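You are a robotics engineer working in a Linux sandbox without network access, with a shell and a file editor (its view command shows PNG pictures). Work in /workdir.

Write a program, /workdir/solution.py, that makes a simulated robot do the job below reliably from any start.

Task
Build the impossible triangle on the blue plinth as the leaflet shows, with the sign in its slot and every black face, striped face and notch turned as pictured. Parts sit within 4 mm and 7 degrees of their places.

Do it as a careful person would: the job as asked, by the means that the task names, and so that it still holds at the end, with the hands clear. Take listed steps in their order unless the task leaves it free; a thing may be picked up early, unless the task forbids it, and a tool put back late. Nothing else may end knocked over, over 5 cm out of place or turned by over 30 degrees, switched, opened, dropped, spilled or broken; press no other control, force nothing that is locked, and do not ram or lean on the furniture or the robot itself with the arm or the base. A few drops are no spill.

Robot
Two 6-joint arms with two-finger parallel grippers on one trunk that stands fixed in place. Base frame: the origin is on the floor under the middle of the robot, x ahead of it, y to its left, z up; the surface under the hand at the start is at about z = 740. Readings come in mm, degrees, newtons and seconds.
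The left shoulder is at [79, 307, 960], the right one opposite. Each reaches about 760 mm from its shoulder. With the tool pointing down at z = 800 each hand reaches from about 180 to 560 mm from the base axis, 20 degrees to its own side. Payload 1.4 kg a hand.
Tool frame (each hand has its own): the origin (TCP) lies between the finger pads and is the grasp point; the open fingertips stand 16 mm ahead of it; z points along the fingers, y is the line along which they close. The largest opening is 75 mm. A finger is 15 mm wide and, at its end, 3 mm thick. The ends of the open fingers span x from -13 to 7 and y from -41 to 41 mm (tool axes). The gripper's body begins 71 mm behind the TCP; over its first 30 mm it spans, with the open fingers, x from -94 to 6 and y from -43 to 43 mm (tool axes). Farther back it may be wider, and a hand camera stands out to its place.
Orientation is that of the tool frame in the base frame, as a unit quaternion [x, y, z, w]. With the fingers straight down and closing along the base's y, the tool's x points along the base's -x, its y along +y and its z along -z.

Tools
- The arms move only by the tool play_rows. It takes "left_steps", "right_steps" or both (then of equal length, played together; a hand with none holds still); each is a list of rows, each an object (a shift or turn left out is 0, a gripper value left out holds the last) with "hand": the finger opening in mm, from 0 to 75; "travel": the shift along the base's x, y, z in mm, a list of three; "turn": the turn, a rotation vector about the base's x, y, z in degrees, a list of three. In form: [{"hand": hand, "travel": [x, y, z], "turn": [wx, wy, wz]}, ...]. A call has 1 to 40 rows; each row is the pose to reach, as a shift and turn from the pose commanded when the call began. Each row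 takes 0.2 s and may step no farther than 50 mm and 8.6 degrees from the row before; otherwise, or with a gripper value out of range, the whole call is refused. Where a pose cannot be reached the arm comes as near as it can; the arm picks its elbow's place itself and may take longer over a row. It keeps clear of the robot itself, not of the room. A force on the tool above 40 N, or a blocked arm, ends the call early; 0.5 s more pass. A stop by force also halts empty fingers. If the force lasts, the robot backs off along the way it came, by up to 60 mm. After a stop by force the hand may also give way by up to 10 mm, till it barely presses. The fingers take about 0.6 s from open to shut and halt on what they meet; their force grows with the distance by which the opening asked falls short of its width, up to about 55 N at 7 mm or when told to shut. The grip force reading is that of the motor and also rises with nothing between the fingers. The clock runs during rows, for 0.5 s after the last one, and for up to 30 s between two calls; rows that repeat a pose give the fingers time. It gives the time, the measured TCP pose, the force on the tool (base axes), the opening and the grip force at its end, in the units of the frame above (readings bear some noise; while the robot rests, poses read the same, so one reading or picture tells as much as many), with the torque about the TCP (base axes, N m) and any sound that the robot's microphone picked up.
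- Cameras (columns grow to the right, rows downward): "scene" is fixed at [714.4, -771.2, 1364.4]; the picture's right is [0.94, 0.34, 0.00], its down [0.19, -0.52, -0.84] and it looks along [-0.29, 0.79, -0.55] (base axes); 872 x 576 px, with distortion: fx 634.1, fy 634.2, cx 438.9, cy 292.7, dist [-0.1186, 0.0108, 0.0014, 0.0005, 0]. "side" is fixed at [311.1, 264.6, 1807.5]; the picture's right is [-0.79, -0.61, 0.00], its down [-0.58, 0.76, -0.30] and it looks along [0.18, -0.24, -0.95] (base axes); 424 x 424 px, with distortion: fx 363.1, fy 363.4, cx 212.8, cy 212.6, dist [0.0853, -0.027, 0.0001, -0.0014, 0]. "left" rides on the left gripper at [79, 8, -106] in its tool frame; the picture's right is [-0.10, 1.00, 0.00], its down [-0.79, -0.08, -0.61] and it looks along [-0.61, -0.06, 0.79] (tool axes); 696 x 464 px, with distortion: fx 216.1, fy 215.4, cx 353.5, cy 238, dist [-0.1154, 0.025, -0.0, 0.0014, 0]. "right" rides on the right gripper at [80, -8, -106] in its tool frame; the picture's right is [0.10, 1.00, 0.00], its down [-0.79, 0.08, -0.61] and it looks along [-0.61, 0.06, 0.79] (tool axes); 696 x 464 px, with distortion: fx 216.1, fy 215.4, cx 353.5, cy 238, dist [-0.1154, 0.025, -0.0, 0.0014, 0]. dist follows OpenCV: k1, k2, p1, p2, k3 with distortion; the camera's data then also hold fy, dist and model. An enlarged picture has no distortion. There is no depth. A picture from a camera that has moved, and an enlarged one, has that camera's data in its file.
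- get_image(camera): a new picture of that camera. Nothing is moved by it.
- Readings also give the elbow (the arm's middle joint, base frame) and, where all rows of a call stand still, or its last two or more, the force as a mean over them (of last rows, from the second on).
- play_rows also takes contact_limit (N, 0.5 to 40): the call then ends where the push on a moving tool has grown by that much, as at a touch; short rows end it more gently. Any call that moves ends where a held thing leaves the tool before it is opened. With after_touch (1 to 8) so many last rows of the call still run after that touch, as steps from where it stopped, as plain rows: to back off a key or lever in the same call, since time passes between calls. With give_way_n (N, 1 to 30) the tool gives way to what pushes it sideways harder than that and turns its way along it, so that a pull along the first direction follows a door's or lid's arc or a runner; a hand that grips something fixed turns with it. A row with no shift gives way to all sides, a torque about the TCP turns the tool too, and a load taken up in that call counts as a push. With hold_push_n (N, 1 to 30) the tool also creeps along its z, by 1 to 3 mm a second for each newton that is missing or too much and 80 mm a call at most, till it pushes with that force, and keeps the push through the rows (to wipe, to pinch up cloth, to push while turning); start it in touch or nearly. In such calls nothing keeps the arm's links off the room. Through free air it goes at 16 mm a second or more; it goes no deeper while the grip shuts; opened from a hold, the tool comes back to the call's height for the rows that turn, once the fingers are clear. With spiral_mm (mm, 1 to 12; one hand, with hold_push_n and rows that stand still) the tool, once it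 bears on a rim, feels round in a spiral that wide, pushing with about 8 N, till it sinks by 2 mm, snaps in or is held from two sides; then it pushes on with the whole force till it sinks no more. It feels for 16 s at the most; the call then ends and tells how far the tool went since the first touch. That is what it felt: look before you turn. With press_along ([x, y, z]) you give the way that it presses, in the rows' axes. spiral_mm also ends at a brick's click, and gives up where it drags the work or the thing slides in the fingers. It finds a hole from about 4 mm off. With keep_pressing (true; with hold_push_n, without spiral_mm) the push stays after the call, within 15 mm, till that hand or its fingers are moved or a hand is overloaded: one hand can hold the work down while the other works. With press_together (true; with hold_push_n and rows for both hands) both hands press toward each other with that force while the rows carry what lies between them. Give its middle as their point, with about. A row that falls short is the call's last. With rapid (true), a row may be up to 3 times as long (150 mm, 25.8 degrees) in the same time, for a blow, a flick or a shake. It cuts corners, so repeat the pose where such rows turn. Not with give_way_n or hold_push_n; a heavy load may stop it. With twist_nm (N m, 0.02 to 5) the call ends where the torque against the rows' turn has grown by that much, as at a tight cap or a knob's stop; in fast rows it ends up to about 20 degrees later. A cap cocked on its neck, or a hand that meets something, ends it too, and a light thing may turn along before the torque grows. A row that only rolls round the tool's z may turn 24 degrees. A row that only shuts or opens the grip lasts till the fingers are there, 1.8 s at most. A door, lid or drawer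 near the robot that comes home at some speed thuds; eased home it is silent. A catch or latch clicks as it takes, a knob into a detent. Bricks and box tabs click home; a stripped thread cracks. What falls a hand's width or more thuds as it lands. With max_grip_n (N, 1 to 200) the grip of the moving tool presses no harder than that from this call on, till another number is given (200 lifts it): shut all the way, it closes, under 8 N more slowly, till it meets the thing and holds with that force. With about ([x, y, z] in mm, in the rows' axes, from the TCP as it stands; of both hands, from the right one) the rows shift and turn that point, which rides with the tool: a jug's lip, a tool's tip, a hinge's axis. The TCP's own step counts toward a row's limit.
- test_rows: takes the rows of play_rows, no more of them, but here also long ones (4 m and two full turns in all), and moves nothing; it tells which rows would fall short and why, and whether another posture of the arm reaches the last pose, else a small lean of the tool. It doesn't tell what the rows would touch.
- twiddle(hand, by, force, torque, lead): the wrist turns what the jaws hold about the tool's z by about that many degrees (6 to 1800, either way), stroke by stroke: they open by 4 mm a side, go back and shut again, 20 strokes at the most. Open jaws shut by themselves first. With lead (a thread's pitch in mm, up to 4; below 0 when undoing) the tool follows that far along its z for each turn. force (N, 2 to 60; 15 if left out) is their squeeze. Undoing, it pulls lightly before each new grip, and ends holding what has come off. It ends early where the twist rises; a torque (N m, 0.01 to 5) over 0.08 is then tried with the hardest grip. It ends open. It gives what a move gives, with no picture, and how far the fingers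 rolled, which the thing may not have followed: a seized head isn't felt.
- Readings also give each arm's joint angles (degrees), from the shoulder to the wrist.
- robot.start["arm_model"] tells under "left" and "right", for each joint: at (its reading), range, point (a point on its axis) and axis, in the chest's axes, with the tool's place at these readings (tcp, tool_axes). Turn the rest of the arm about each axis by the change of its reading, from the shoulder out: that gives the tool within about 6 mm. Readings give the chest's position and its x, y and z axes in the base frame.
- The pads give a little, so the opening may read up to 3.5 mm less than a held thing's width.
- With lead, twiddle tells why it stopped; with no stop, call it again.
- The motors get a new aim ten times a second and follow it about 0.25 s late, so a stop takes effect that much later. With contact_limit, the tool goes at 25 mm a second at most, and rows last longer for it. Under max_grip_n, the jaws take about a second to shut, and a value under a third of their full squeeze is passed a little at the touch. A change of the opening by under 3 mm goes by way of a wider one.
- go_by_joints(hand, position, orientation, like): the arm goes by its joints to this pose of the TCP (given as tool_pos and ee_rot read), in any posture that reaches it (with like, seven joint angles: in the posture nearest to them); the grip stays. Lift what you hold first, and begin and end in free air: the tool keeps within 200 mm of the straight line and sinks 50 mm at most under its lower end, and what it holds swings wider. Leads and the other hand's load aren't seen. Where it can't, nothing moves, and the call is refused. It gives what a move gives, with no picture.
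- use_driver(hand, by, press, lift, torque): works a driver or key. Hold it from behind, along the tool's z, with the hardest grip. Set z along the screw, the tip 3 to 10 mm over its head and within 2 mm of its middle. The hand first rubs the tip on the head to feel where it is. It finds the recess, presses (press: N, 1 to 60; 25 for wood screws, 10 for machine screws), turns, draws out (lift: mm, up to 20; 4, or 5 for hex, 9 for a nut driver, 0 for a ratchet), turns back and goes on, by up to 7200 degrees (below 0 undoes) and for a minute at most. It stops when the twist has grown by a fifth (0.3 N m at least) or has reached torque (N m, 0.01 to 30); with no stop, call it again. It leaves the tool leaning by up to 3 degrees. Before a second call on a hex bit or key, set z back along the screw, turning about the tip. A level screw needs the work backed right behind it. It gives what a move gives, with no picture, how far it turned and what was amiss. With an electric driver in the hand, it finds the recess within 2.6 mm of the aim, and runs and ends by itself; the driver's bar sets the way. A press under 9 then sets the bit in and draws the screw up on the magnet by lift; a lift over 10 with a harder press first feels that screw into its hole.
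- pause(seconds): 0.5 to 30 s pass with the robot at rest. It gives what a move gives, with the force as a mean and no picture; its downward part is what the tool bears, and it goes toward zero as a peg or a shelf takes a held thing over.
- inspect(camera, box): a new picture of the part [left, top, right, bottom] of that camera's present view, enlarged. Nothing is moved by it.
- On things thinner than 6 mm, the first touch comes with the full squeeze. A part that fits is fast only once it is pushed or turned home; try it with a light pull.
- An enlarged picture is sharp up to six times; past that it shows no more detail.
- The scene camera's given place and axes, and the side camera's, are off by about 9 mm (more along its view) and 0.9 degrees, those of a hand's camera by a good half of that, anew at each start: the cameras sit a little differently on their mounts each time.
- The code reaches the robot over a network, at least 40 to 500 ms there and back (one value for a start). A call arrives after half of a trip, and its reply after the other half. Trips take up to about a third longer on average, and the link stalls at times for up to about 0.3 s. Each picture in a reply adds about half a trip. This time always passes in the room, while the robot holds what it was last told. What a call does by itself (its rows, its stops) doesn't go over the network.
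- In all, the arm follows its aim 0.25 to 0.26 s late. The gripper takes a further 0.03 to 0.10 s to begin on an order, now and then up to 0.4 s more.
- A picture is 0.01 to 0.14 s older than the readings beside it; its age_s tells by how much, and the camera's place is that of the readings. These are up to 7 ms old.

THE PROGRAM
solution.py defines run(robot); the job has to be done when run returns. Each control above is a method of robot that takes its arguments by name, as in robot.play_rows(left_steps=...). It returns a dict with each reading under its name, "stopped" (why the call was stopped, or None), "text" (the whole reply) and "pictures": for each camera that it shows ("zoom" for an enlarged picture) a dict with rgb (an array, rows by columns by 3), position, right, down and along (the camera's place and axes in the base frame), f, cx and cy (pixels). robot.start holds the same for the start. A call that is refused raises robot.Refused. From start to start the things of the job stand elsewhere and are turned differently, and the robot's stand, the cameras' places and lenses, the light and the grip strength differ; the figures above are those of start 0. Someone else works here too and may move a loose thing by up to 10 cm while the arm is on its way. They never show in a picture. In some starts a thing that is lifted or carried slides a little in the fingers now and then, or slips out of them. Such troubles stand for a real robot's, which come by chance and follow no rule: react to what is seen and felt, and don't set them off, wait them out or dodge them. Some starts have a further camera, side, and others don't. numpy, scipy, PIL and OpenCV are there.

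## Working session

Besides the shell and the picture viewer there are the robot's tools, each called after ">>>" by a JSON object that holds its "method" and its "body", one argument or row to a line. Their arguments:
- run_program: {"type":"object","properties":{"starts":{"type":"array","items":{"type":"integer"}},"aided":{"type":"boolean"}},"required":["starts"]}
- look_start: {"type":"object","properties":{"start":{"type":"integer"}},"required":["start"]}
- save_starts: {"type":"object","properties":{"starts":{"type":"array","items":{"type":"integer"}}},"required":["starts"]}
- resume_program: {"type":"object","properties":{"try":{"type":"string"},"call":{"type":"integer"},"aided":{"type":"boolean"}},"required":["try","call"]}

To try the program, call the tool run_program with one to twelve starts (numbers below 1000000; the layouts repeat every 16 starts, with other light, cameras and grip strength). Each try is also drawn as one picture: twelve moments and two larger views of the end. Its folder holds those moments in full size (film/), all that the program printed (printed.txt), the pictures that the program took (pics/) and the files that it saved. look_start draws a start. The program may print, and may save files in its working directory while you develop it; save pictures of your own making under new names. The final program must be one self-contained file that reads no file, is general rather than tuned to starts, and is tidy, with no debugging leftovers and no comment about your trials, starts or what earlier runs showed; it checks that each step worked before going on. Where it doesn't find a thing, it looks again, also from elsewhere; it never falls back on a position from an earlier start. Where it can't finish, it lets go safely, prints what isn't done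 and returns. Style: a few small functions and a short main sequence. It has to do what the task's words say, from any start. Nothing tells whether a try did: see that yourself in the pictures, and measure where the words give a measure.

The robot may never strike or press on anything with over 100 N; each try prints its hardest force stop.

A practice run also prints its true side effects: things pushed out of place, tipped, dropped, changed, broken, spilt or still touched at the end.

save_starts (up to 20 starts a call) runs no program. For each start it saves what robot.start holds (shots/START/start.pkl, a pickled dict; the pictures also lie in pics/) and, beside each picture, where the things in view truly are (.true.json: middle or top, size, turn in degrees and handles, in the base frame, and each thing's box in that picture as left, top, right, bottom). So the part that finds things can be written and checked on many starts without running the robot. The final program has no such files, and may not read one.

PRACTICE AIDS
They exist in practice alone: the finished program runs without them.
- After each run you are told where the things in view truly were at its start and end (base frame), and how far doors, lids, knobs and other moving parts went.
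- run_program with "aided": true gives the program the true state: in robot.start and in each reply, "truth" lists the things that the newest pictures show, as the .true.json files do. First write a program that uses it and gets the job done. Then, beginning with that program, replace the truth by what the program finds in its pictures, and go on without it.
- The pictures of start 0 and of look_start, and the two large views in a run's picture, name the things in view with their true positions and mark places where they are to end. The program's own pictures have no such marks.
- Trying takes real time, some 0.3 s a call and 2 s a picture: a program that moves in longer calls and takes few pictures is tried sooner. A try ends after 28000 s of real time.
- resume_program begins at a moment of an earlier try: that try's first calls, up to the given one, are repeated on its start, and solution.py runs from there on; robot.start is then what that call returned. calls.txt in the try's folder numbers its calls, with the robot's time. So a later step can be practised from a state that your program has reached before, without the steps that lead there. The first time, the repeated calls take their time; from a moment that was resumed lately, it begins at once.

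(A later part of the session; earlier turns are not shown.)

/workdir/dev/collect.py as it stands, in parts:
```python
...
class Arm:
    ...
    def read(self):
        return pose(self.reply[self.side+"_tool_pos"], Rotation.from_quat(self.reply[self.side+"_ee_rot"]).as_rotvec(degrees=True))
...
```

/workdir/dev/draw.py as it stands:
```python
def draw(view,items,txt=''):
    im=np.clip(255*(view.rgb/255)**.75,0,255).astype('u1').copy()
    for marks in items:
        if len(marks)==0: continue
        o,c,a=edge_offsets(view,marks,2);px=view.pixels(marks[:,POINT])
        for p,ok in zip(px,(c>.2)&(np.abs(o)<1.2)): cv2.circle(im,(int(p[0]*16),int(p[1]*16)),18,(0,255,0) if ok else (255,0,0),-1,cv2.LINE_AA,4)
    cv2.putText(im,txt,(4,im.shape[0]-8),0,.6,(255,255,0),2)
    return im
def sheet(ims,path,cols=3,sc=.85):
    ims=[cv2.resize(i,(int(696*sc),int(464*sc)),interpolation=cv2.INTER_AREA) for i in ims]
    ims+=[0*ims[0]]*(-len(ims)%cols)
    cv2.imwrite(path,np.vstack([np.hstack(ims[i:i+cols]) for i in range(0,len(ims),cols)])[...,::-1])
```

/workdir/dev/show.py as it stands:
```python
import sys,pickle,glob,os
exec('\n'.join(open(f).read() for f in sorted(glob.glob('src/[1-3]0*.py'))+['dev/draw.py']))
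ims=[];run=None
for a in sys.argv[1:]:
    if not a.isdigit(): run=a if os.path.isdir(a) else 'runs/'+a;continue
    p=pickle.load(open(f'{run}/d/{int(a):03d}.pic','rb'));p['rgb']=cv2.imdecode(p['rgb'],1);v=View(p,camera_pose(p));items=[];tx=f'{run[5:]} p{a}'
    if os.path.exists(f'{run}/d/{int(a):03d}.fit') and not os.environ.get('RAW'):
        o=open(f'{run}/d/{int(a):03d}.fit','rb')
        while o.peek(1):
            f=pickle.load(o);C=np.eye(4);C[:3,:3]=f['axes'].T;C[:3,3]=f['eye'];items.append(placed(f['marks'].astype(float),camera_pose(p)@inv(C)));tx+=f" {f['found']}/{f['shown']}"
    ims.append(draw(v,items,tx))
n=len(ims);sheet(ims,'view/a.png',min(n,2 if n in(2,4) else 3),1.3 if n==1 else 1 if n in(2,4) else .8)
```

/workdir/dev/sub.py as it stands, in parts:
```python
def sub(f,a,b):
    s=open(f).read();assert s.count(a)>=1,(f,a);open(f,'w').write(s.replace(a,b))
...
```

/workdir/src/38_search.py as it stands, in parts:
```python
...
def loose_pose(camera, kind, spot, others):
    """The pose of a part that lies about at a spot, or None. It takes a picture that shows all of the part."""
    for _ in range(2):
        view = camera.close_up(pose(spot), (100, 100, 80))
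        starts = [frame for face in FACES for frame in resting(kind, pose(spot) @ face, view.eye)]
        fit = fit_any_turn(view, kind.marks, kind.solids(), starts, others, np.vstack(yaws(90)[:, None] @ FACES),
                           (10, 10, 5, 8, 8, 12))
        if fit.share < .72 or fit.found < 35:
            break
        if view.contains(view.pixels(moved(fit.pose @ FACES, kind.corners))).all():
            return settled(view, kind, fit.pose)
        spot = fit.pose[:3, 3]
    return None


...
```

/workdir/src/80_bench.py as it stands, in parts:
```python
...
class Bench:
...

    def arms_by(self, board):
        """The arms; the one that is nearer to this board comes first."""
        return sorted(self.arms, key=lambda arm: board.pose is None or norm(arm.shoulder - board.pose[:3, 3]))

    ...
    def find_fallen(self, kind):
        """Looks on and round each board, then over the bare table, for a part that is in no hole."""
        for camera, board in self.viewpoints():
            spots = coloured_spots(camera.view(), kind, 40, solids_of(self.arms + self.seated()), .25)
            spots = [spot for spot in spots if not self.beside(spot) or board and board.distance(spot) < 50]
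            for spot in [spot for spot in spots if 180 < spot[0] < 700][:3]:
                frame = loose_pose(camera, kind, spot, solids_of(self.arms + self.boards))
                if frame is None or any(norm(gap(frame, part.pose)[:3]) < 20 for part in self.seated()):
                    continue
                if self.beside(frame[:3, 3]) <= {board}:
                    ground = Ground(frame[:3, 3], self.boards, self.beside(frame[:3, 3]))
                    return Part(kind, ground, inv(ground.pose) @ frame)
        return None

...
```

>>> {"method": "run_program", "body": {
  "starts": [105,112,113,114,115,116]
}}

```text
start 105: the program ran to its end; ended at 846 s after 453 calls; force stops 0; side effects: none; picture: runs/031_start105/film.png
truly, at the start (base frame, mm): plinth middle [533.0, 17.0, 752.0], turned -131.0 degrees; plain cube middle [499.0, 304.0, 779.0], turned -53.0 degrees; socket cube middle [477.0, -248.0, 779.0], turned 32.0 degrees; plain cube middle [457.0, 360.0, 779.0], turned 37.0 degrees; plain cube middle [417.0, -285.0, 779.0], turned -58.0 degrees; plain cube middle [555.0, 346.0, 779.0], turned 37.0 degrees; plain cube middle [454.0, -344.0, 779.0], turned -58.0 degrees; plain cube middle [608.0, 386.0, 779.0], turned -53.0 degrees; socket cube middle [513.0, 402.0, 779.0], turned -53.0 degrees; notched cube middle [513.0, -307.0, 779.0], turned -58.0 degrees; title sign middle [552.0, -242.0, 768.0], turned -58.0 degrees; cube holder middle [532.0, 373.0, 752.0], turned -53.0 degrees; sign holder middle [493.0, -279.0, 752.0], turned -58.0 degrees
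truly, at the end (base frame, mm): plinth middle [513.0, 21.0, 752.0], turned -130.0 degrees; plain cube middle [538.0, 86.0, 779.0], turned -130.0 degrees; socket cube middle [420.0, 13.0, 779.0], turned 50.0 degrees; plain cube middle [504.0, 114.0, 779.0], turned 50.0 degrees; plain cube middle [448.0, 46.0, 779.0], turned 48.0 degrees; plain cube middle [572.0, 58.0, 779.0], turned 49.0 degrees; plain cube middle [476.0, 80.0, 779.0], turned 50.0 degrees; plain cube middle [606.0, 29.0, 779.0], turned -131.0 degrees; socket cube middle [420.0, 13.0, 823.0], turned -130.0 degrees; notched cube middle [420.0, 12.0, 867.0], turned -130.0 degrees; title sign middle [532.0, -58.0, 768.0], turned 50.0 degrees; sign holder middle [493.0, -279.0, 752.0], turned -58.0 degrees; cube holder middle [532.0, 372.0, 752.0], turned -53.0 degrees
Trouble: fake drop
The triangle is built.
ran to end, robot time 846.2 real 1532 cpu 169

start 112: the program ran to its end; ended at 1029 s after 491 calls; force stops 0; side effects: none; picture: runs/031_start112/film.png
truly, at the start (base frame, mm): plinth middle [509.0, 24.0, 752.0], turned -131.0 degrees; plain cube middle [341.0, 303.0, 779.0], turned -113.0 degrees; socket cube middle [535.0, -272.0, 779.0], turned 18.0 degrees; plain cube middle [368.0, 367.0, 779.0], turned -23.0 degrees; plain cube middle [468.0, -294.0, 779.0], turned -72.0 degrees; plain cube middle [405.0, 275.0, 779.0], turned -23.0 degrees; plain cube middle [490.0, -360.0, 779.0], turned -72.0 degrees; plain cube middle [466.0, 249.0, 779.0], turned -113.0 degrees; socket cube middle [433.0, 339.0, 779.0], turned -113.0 degrees; notched cube middle [556.0, -339.0, 779.0], turned -72.0 degrees; title sign middle [610.0, -286.0, 768.0], turned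 -72.0 degrees; cube holder middle [417.0, 308.0, 752.0], turned -113.0 degrees; sign holder middle [544.0, -306.0, 752.0], turned -72.0 degrees
truly, at the end (base frame, mm): plinth middle [498.0, 30.0, 752.0], turned -132.0 degrees; plain cube middle [493.0, 123.0, 779.0], turned -132.0 degrees; socket cube middle [405.0, 25.0, 823.0], turned 48.0 degrees; plain cube middle [525.0, 93.0, 779.0], turned -132.0 degrees; plain cube middle [463.0, 90.0, 779.0], turned 48.0 degrees; plain cube middle [558.0, 64.0, 779.0], turned -132.0 degrees; plain cube middle [434.0, 57.0, 779.0], turned 46.0 degrees; plain cube middle [591.0, 34.0, 779.0], turned -133.0 degrees; socket cube middle [405.0, 25.0, 779.0], turned -132.0 degrees; notched cube middle [405.0, 25.0, 867.0], turned -132.0 degrees; title sign middle [514.0, -51.0, 768.0], turned 47.0 degrees; cube holder middle [418.0, 308.0, 752.0], turned -113.0 degrees; sign holder middle [541.0, -305.0, 752.0], turned -76.0 degrees
Trouble: fake drop
The triangle is built.
ran to end, robot time 1028.5 real 1832 cpu 184

start 113: the program ran to its end; ended at 919 s after 473 calls; force stops 0; side effects: none; picture: runs/031_start113/film.png
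truly, at the start (base frame, mm): plinth middle [507.0, 53.0, 752.0], turned -161.0 degrees; plain cube middle [488.0, 218.0, 779.0], turned -89.0 degrees; socket cube middle [449.0, -190.0, 779.0], turned -1.0 degrees; plain cube middle [487.0, 288.0, 779.0], turned 1.0 degrees; plain cube middle [379.0, -188.0, 779.0], turned -91.0 degrees; plain cube middle [558.0, 219.0, 779.0], turned 1.0 degrees; plain cube middle [377.0, -258.0, 779.0], turned -91.0 degrees; plain cube middle [625.0, 220.0, 779.0], turned -89.0 degrees; socket cube middle [557.0, 289.0, 779.0], turned -89.0 degrees; notched cube middle [447.0, -260.0, 779.0], turned -91.0 degrees; title sign middle [515.0, -226.0, 768.0], turned -91.0 degrees; sign holder middle [446.0, -225.0, 752.0], turned -91.0 degrees; cube holder middle [556.0, 254.0, 752.0], turned -89.0 degrees
truly, at the end (base frame, mm): plinth middle [499.0, 42.0, 752.0], turned -159.0 degrees; plain cube middle [553.0, 86.0, 779.0], turned -159.0 degrees; socket cube middle [414.0, 80.0, 779.0], turned 21.0 degrees; plain cube middle [496.0, 111.0, 779.0], turned 21.0 degrees; plain cube middle [585.0, 4.0, 779.0], turned -159.0 degrees; plain cube middle [537.0, 127.0, 779.0], turned 20.0 degrees; plain cube middle [455.0, 95.0, 779.0], turned -159.0 degrees; plain cube middle [569.0, 45.0, 779.0], turned -160.0 degrees; socket cube middle [414.0, 80.0, 823.0], turned -159.0 degrees; notched cube middle [414.0, 79.0, 867.0], turned -159.0 degrees; title sign middle [478.0, -37.0, 768.0], turned -159.0 degrees; sign holder middle [446.0, -225.0, 752.0], turned -91.0 degrees; cube holder middle [552.0, 254.0, 752.0], turned -90.0 degrees
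Trouble: fake drop
The triangle is built.
ran to end, robot time 918.8 real 1530 cpu 141

start 114: the program ran to its end; ended at 2436 s after 918 calls; force stops 0; side effects: it cube8 is still touched; picture: runs/031_start114/film.png
truly, at the start (base frame, mm): plinth middle [551.0, -6.0, 752.0], turned -135.0 degrees; plain cube middle [385.0, 185.0, 779.0], turned -55.0 degrees; socket cube middle [546.0, -268.0, 779.0], turned -26.0 degrees; plain cube middle [345.0, 242.0, 779.0], turned 35.0 degrees; plain cube middle [483.0, -237.0, 779.0], turned -116.0 degrees; plain cube middle [442.0, 225.0, 779.0], turned 35.0 degrees; plain cube middle [453.0, -300.0, 779.0], turned -116.0 degrees; plain cube middle [497.0, 264.0, 779.0], turned -55.0 degrees; socket cube middle [402.0, 282.0, 779.0], turned -55.0 degrees; notched cube middle [516.0, -331.0, 779.0], turned -116.0 degrees; title sign middle [591.0, -328.0, 768.0], turned -116.0 degrees; sign holder middle [529.0, -298.0, 752.0], turned -116.0 degrees; cube holder middle [421.0, 253.0, 752.0], turned -55.0 degrees
truly, at the end (base frame, mm): plinth middle [532.0, -15.0, 752.0], turned -134.0 degrees; plain cube middle [562.0, 49.0, 779.0], turned -134.0 degrees; socket cube middle [439.0, -17.0, 823.0], turned 46.0 degrees; plain cube middle [530.0, 79.0, 779.0], turned 46.0 degrees; plain cube middle [500.0, 47.0, 779.0], turned -135.0 degrees; plain cube middle [594.0, 18.0, 779.0], turned 46.0 degrees; plain cube middle [470.0, 15.0, 779.0], turned -135.0 degrees; plain cube middle [626.0, -12.0, 779.0], turned -134.0 degrees; socket cube middle [439.0, -17.0, 779.0], turned -134.0 degrees; notched cube middle [165.0, -30.0, 770.0], turned -122.0 degrees; title sign middle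 [547.0, -95.0, 768.0], turned -134.0 degrees; cube holder middle [420.0, 253.0, 752.0], turned -55.0 degrees; sign holder middle [529.0, -298.0, 752.0], turned -116.0 degrees
Trouble: fake drop
Trouble: the parts in sight are not those of the kit
Trouble: the fallen part is not where it was
Trouble: no notched cube is to be seen
Trouble: no notched cube is to be seen
Trouble: no notched cube is to be seen
Trouble: no notched cube is to be seen
Trouble: no notched cube is to be seen
Trouble: no notched cube is to be seen
Not done: notched cube
ran to end, robot time 2366.8 real 4215 cpu 1212

start 115: the program ran to its end; ended at 718 s after 259 calls; force stops 0; side effects: none; picture: runs/031_start115/film.png
truly, at the start (base frame, mm): plinth middle [585.0, -2.0, 752.0], turned -134.0 degrees; plain cube middle [345.0, 193.0, 779.0], turned -66.0 degrees; socket cube middle [468.0, -287.0, 779.0], turned -26.0 degrees; plain cube middle [316.0, 257.0, 779.0], turned 24.0 degrees; plain cube middle [405.0, -256.0, 779.0], turned -116.0 degrees; plain cube middle [409.0, 221.0, 779.0], turned 24.0 degrees; plain cube middle [375.0, -319.0, 779.0], turned -116.0 degrees; plain cube middle [470.0, 248.0, 779.0], turned -66.0 degrees; socket cube middle [381.0, 285.0, 779.0], turned -66.0 degrees; notched cube middle [437.0, -350.0, 779.0], turned -116.0 degrees; title sign middle [513.0, -348.0, 768.0], turned -116.0 degrees; cube holder middle [393.0, 252.0, 752.0], turned -66.0 degrees; sign holder middle [451.0, -318.0, 752.0], turned -116.0 degrees
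truly, at the end (base frame, mm): plinth middle [585.0, -2.0, 752.0], turned -134.0 degrees; plain cube middle [345.0, 193.0, 779.0], turned -66.0 degrees; socket cube middle [468.0, -287.0, 779.0], turned -26.0 degrees; plain cube middle [316.0, 257.0, 779.0], turned 24.0 degrees; plain cube middle [405.0, -256.0, 779.0], turned -116.0 degrees; plain cube middle [409.0, 221.0, 779.0], turned 24.0 degrees; plain cube middle [374.0, -319.0, 779.0], turned -116.0 degrees; plain cube middle [470.0, 248.0, 779.0], turned -66.0 degrees; socket cube middle [381.0, 285.0, 779.0], turned -66.0 degrees; notched cube middle [437.0, -350.0, 779.0], turned -113.0 degrees; title sign middle [483.0, -334.0, 767.0], turned -94.0 degrees; sign holder middle [451.0, -318.0, 752.0], turned -116.0 degrees; cube holder middle [393.0, 252.0, 752.0], turned -66.0 degrees
Trouble: fake drop
Trouble: no hand can bring the sign to its place
Trouble: no hand can bring the sign to its place
Trouble: no hand can bring the sign to its place
Trouble: no hand can bring the sign to its place
Trouble: no sign is to be seen
Trouble: no hand can bring the sign to its place
Trouble: no hand can bring the sign to its place
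Trouble: no hand can bring the sign to its place
Not done: sign, socket cube, plain cube, plain cube, plain cube, plain cube, plain cube, plain cube, socket cube, notched cube
ran to end, robot time 718.1 real 1143 cpu 290

start 116: the program ran to its end; ended at 969 s after 474 calls; force stops 0; side effects: none; picture: runs/031_start116/film.png
truly, at the start (base frame, mm): plinth middle [535.0, 12.0, 752.0], turned -119.0 degrees; plain cube middle [395.0, 196.0, 779.0], turned -75.0 degrees; socket cube middle [509.0, -286.0, 779.0], turned -11.0 degrees; plain cube middle [377.0, 264.0, 779.0], turned 15.0 degrees; plain cube middle [440.0, -273.0, 779.0], turned -101.0 degrees; plain cube middle [462.0, 215.0, 779.0], turned 15.0 degrees; plain cube middle [427.0, -342.0, 779.0], turned -101.0 degrees; plain cube middle [527.0, 232.0, 779.0], turned -75.0 degrees; socket cube middle [444.0, 282.0, 779.0], turned -75.0 degrees; notched cube middle [496.0, -355.0, 779.0], turned -101.0 degrees; title sign middle [569.0, -333.0, 768.0], turned -101.0 degrees; cube holder middle [451.0, 248.0, 752.0], turned -75.0 degrees; sign holder middle [501.0, -320.0, 752.0], turned -101.0 degrees
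truly, at the end (base frame, mm): plinth middle [525.0, 14.0, 752.0], turned -118.0 degrees; plain cube middle [497.0, 103.0, 779.0], turned -118.0 degrees; socket cube middle [437.0, -14.0, 823.0], turned 62.0 degrees; plain cube middle [536.0, 83.0, 779.0], turned 62.0 degrees; plain cube middle [477.0, 64.0, 779.0], turned -117.0 degrees; plain cube middle [575.0, 63.0, 779.0], turned 62.0 degrees; plain cube middle [456.0, 25.0, 779.0], turned -118.0 degrees; plain cube middle [614.0, 42.0, 779.0], turned -118.0 degrees; socket cube middle [436.0, -14.0, 779.0], turned -118.0 degrees; notched cube middle [436.0, -13.0, 867.0], turned -118.0 degrees; title sign middle [561.0, -59.0, 768.0], turned -118.0 degrees; cube holder middle [451.0, 248.0, 752.0], turned -75.0 degrees; sign holder middle [496.0, -320.0, 752.0], turned -103.0 degrees
Trouble: fake drop
The triangle is built.
ran to end, robot time 968.4 real 1691 cpu 174
```

```bash
cd /workdir; dev/R 031 114 | grep -v ' any ' | head -24; dev/R 031 115 | grep -v ' any ' | head -14; ls view | head -50; ls runs/031_start115/film
```

```text
== 114
 585 p221 DROPPED notched above
 604 p229 STOCK |
 718 p263 FALLEN None
 718 p263  the parts in sight are not those of the kit survey
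 798 p271 STOCK |
 970 p309 FALLEN [705 -142 759] peg [-0.9 -0.4 0.3] y [0.3 -0.9 -0.2]
 970 p309 GRASP notched right -111 head 180 lean 155 w 32 
 970 p309 DETOUR ground [280 -100 756] peg [0.0 0.0 1.0]
 1050 p310  the ground is not where it was pick take_hold look
 1066 p318 STOCK |
 1198 p352 FALLEN None
 1198 p352  no notched is to be seen add_part
 1256 p360 STOCK |
 1413 p397 FALLEN None
 1413 p397  no notched is to be seen add_part
 1489 p405 STOCK |
 1696 p448 FALLEN None
 1696 p448  no notched is to be seen add_part
 1757 p456 STOCK |
 1891 p490 FALLEN None
 1891 p490  no notched is to be seen add_part
 1955 p498 STOCK |
 2142 p534 FALLEN None
== 115
 71 p19 DROPPED sign lift
 95 p29 STOCK no pl pl so | pl pl pl pl so
 125 p36 FALLEN [476 -331 767] peg [1.0 -0.1 0.0] y [-0.0 0.0 1.0]
 125 p36  no hand can bring the sign to its place plan_move best_grasp
 162 p46 STOCK no pl pl so | pl pl pl pl so
 225 p60 FALLEN [478 -332 767] peg [1.0 -0.1 -0.0] y [-0.0 -0.0 -1.0]
 225 p60  no hand can bring the sign to its place plan_move best_grasp
 260 p68 STOCK no pl pl so | pl pl pl pl so
 289 p75 FALLEN [485 -344 769] peg [1.0 -0.1 -0.2] y [-0.2 0.0 -1.0]
 289 p75  no hand can bring the sign to its place plan_move best_grasp
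 324 p83 STOCK no pl pl so | pl pl pl pl so
 353 p90 FALLEN [483 -343 767] peg [1.0 -0.1 0.0] y [-0.0 0.0 1.0]
 353 p90  no hand can bring the sign to its place plan_move best_grasp
a.png
b.png
scenes0.png
scenes1.png
scenes2.png
scenes3.png
00_0s.png
01_16s.png
02_51s.png
03_81s.png
04_104s.png
05_147s.png
06_174s.png
07_248s.png
08_332s.png
09_480s.png
10_578s.png
11_718s.png
```

View /workdir/runs/031_start114/film.png

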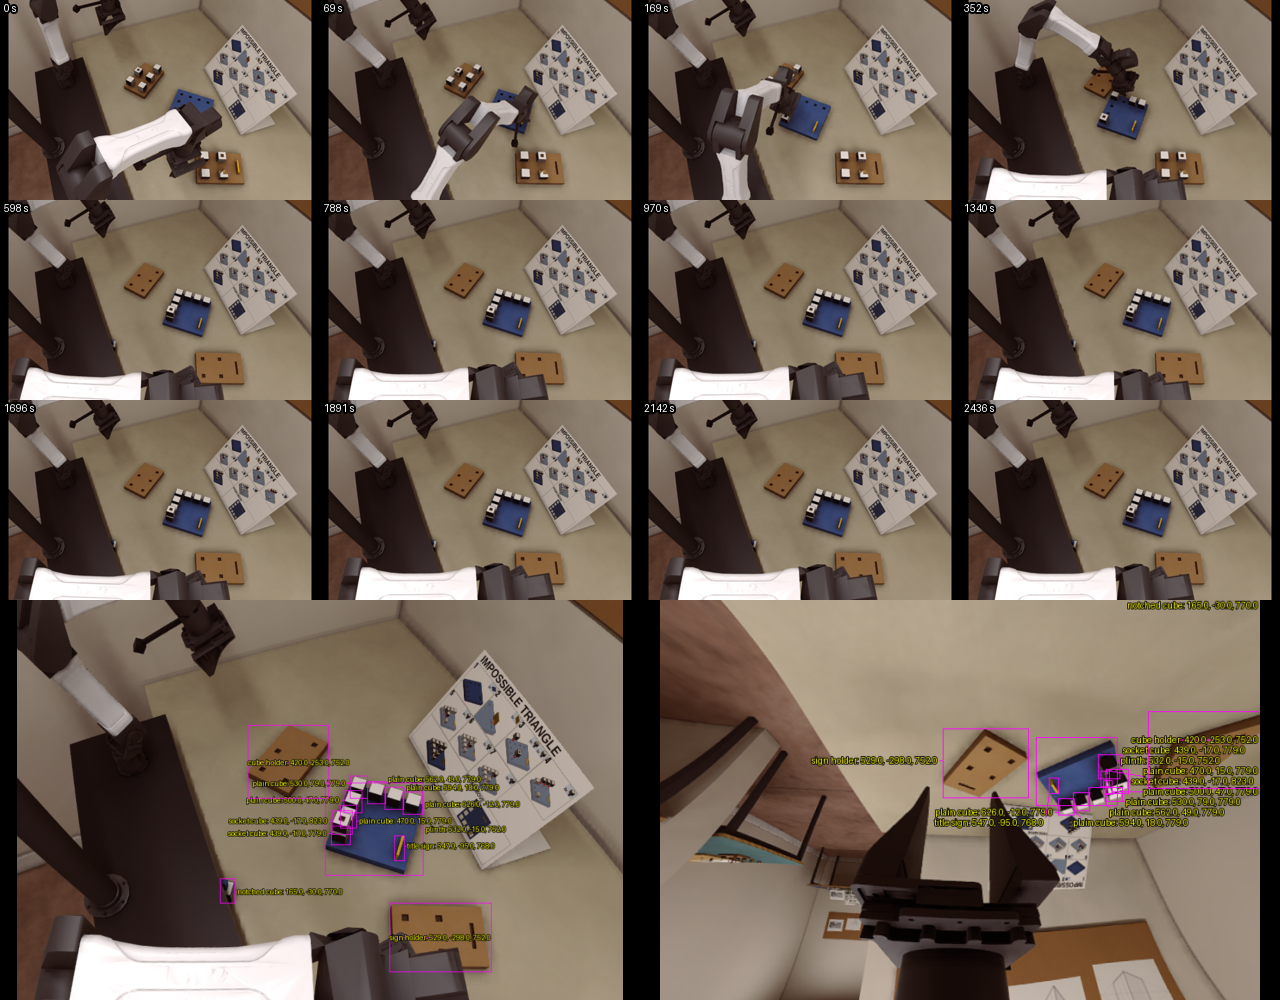

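```bash
cd /workdir; dev/L 031_start114 ' any |FALLEN' | grep -B3 'FALLEN \[' ; for r in runs/02[6-9]* runs/03*; do grep -E ' any |FALLEN' $r/log.txt 2>/dev/null| grep -B1 'FALLEN \[' | grep -v '^--' | paste - - | sed -E 's/ +/ /g; s/.*any ([0-9]+) \[[^]]*\] ([0-9]+ [0-9]+ [0-9.]+).*FALLEN (\[[^]]*\]).*/\1 \2 \3/' | sed "s|^|${r#runs/} |"; done | awk '{print $1,$2,$3,$4,$5,$6,$7,$8,$9}' | sort -k5 -n | head -24; RAW=1 python3 dev/show.py 031_start114 308 309 031_start115 36
```

```text
 970 c522 p305 any 388 [379.6 -226.1 756.0] 11 18 0.61 [426.0 -261.6 786.1 -65.3 -82.2 -77.8]
 970 c524 p307 any 388 [690.9 -166.3 756.0] 13 25 0.52 [675.9 -68.1 780.0 53.6 -71.2 56.2]
 970 c526 p309 any 388 [691.1 -108.8 756.0] 35 42 0.83 [705.8 -142.0 759.8 -128.8 -9.5 -92.7]
 970 c526 p309 FALLEN [705.8 -142.0 759.8] peg [-0.9 -0.4 0.3] y [0.3 -0.9 -0.2]
026_start2 444 61 86 0.71 [ 480.1 -302.4 782.0]
028_start3 396 44 58 0.76 [ 508.7 -306.1 767.0]
026_start2 444 38 49 0.78 [ 470.8 -317.7 782.0]
026_start3 396 67 84 0.80 [ 268.5 17.2 743.0]
028_start6 444 35 43 0.81 [ 496.9 -547.1 797.2]
028_start1 444 61 74 0.82 [ 493.8 286.1 793.5]
029_start12 476 135 164 0.82 [ 491.7 303.6 780.0]
030_start100 476 79 96 0.82 [ 407.5 350.9 756.0]
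028_start7 444 123 148 0.83 [ 420.8 360.8 756.0]
028_start8 424 94 113 0.83 [ 477.9 302.0 780.0]
029_start0 476 70 84 0.83 [ 417.0 252.6 814.5]
029_start12 476 136 163 0.83 [ 489.5 289.4 780.0]
031_start114 388 35 42 0.83 [ 705.8 -142.0 759.8]
029_start12 476 137 163 0.84 [ 491.8 302.9 780.0]
029_start13 476 143 170 0.84 [ 432.6 493.2 756.0]
030_start108 456 109 129 0.84 [ 426.0 -212.7 756.0]
028_start0 444 103 121 0.85 [ 341.8 223.7 756.0]
028_start0 444 78 92 0.85 [ 347.2 221.4 756.0]
026_start3 396 72 84 0.86 [ 260.9 40.5 743.0]
028_start6 444 128 148 0.86 [ 236.8 -394.7 744.7]
028_start6 444 128 148 0.86 [ 236.8 -394.7 744.7]
029_start5 456 67 77 0.87 [ 471.9 202.4 756.0]
030_start106 476 75 86 0.87 [ 504.2 -162.8 780.0]
028_start5 424 57 65 0.88 [ 443.5 184.2 759.3]
```

View /workdir/view/a.png

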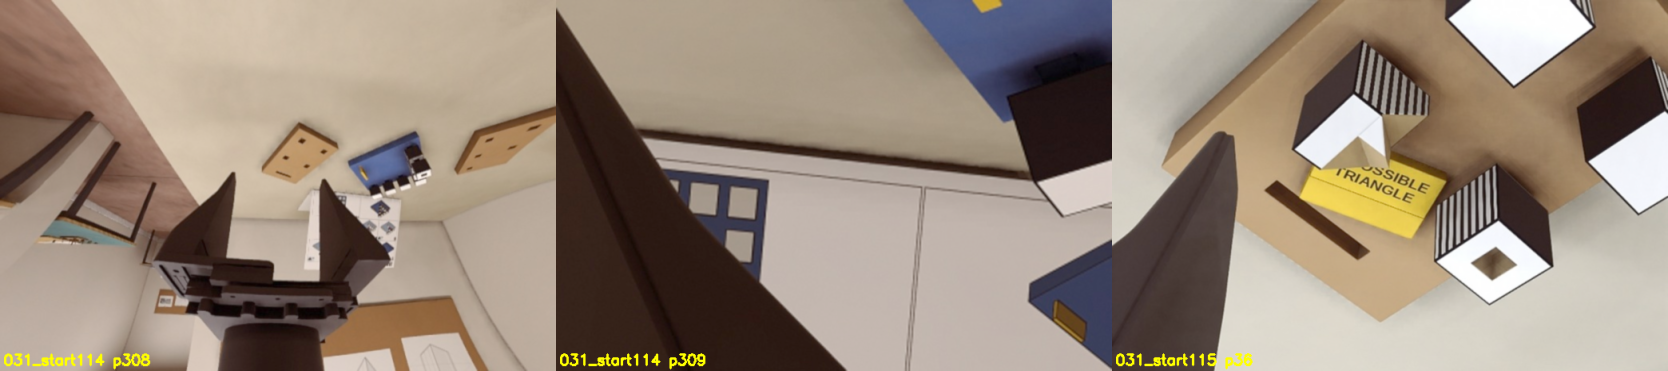

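```bash
cd /workdir; cat > /tmp/e.py <<'EOF'
exec(open('dev/sub.py').read())
sub('src/38_search.py','fit.found < 35','fit.found < 42')
f='src/80_bench.py'
sub(f,'''            for spot in [spot for spot in spots if 180 < spot[0] < 700][:3]:
''','''            for spot in list(filter(self.in_reach, spots))[:3]:
''')
sub(f,'''    def arms_by(self''','''    def in_reach(self, spot):
        return spot[0] > 180 and any(norm((spot - arm.shoulder)[:2]) < 610 for arm in self.arms)

    def arms_by(self''')
EOF
python3 /tmp/e.py; dev/build.sh; grep -n -i -E "start ?[0-9]|trial|debug|earlier run|open\(|truth|pickle" solution.py; grep -n "print(" solution.py; sed -n '/def find_fallen/,/def clearings/p' solution.py; rm -rf src_032; cp -r src src_032; cp solution.py final_b.py
```

```text
1309 lines
405:        trials = view.pixels(moved(nudged(frame, np.eye(7, 6, -1) * .01), shown[:, POINT]))
406:        rates = ((trials[1:] - trials[0]) * across).sum(-1).T * 100
1287:        print("Trouble:", trouble)
1308:    print("Not done: " + ", ".join(STEPS[step].kind.name for step in todo) if todo else "The triangle is built.")
    def find_fallen(self, kind):
        """Looks on and round each board, then over the bare table, for a part that is in no hole."""
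        for camera, board in self.viewpoints():
            spots = coloured_spots(camera.view(), kind, 40, solids_of(self.arms + self.seated()), .25)
            spots = [spot for spot in spots if not self.beside(spot) or board and board.distance(spot) < 50]
            for spot in list(filter(self.in_reach, spots))[:3]:
                frame = loose_pose(camera, kind, spot, solids_of(self.arms + self.boards))
                if frame is None or any(norm(gap(frame, part.pose)[:3]) < 20 for part in self.seated()):
                    continue
                if self.beside(frame[:3, 3]) <= {board}:
                    ground = Ground(frame[:3, 3], self.boards, self.beside(frame[:3, 3]))
                    return Part(kind, ground, inv(ground.pose) @ frame)
        return None

    def survey(self, kind):
        """Finds the boards and the parts; and a part of this kind, if one is missing."""
        self.stand_back()
        for arm in self.arms:
            arm.bias[PLANAR] = 0
            if arm.mount is arm.given_mount:
                arm.calibrate()
        for board in self.boards:
            self.locate(board)
        if not self.held():
            for holder in self.holders:
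                self.take_stock(holder)
            seen, needed = (collections.Counter(each.kind for each in some) for some in (self.seated(), STEPS))
            self.stray = self.find_fallen(kind) if kind in needed - seen else None
            if seen - needed or len(self.seated() + self.loose()) < len(STEPS) and self.troubles < 2:
                raise Trouble("the parts in sight are not those of the kit")

    def clearings(self):
```

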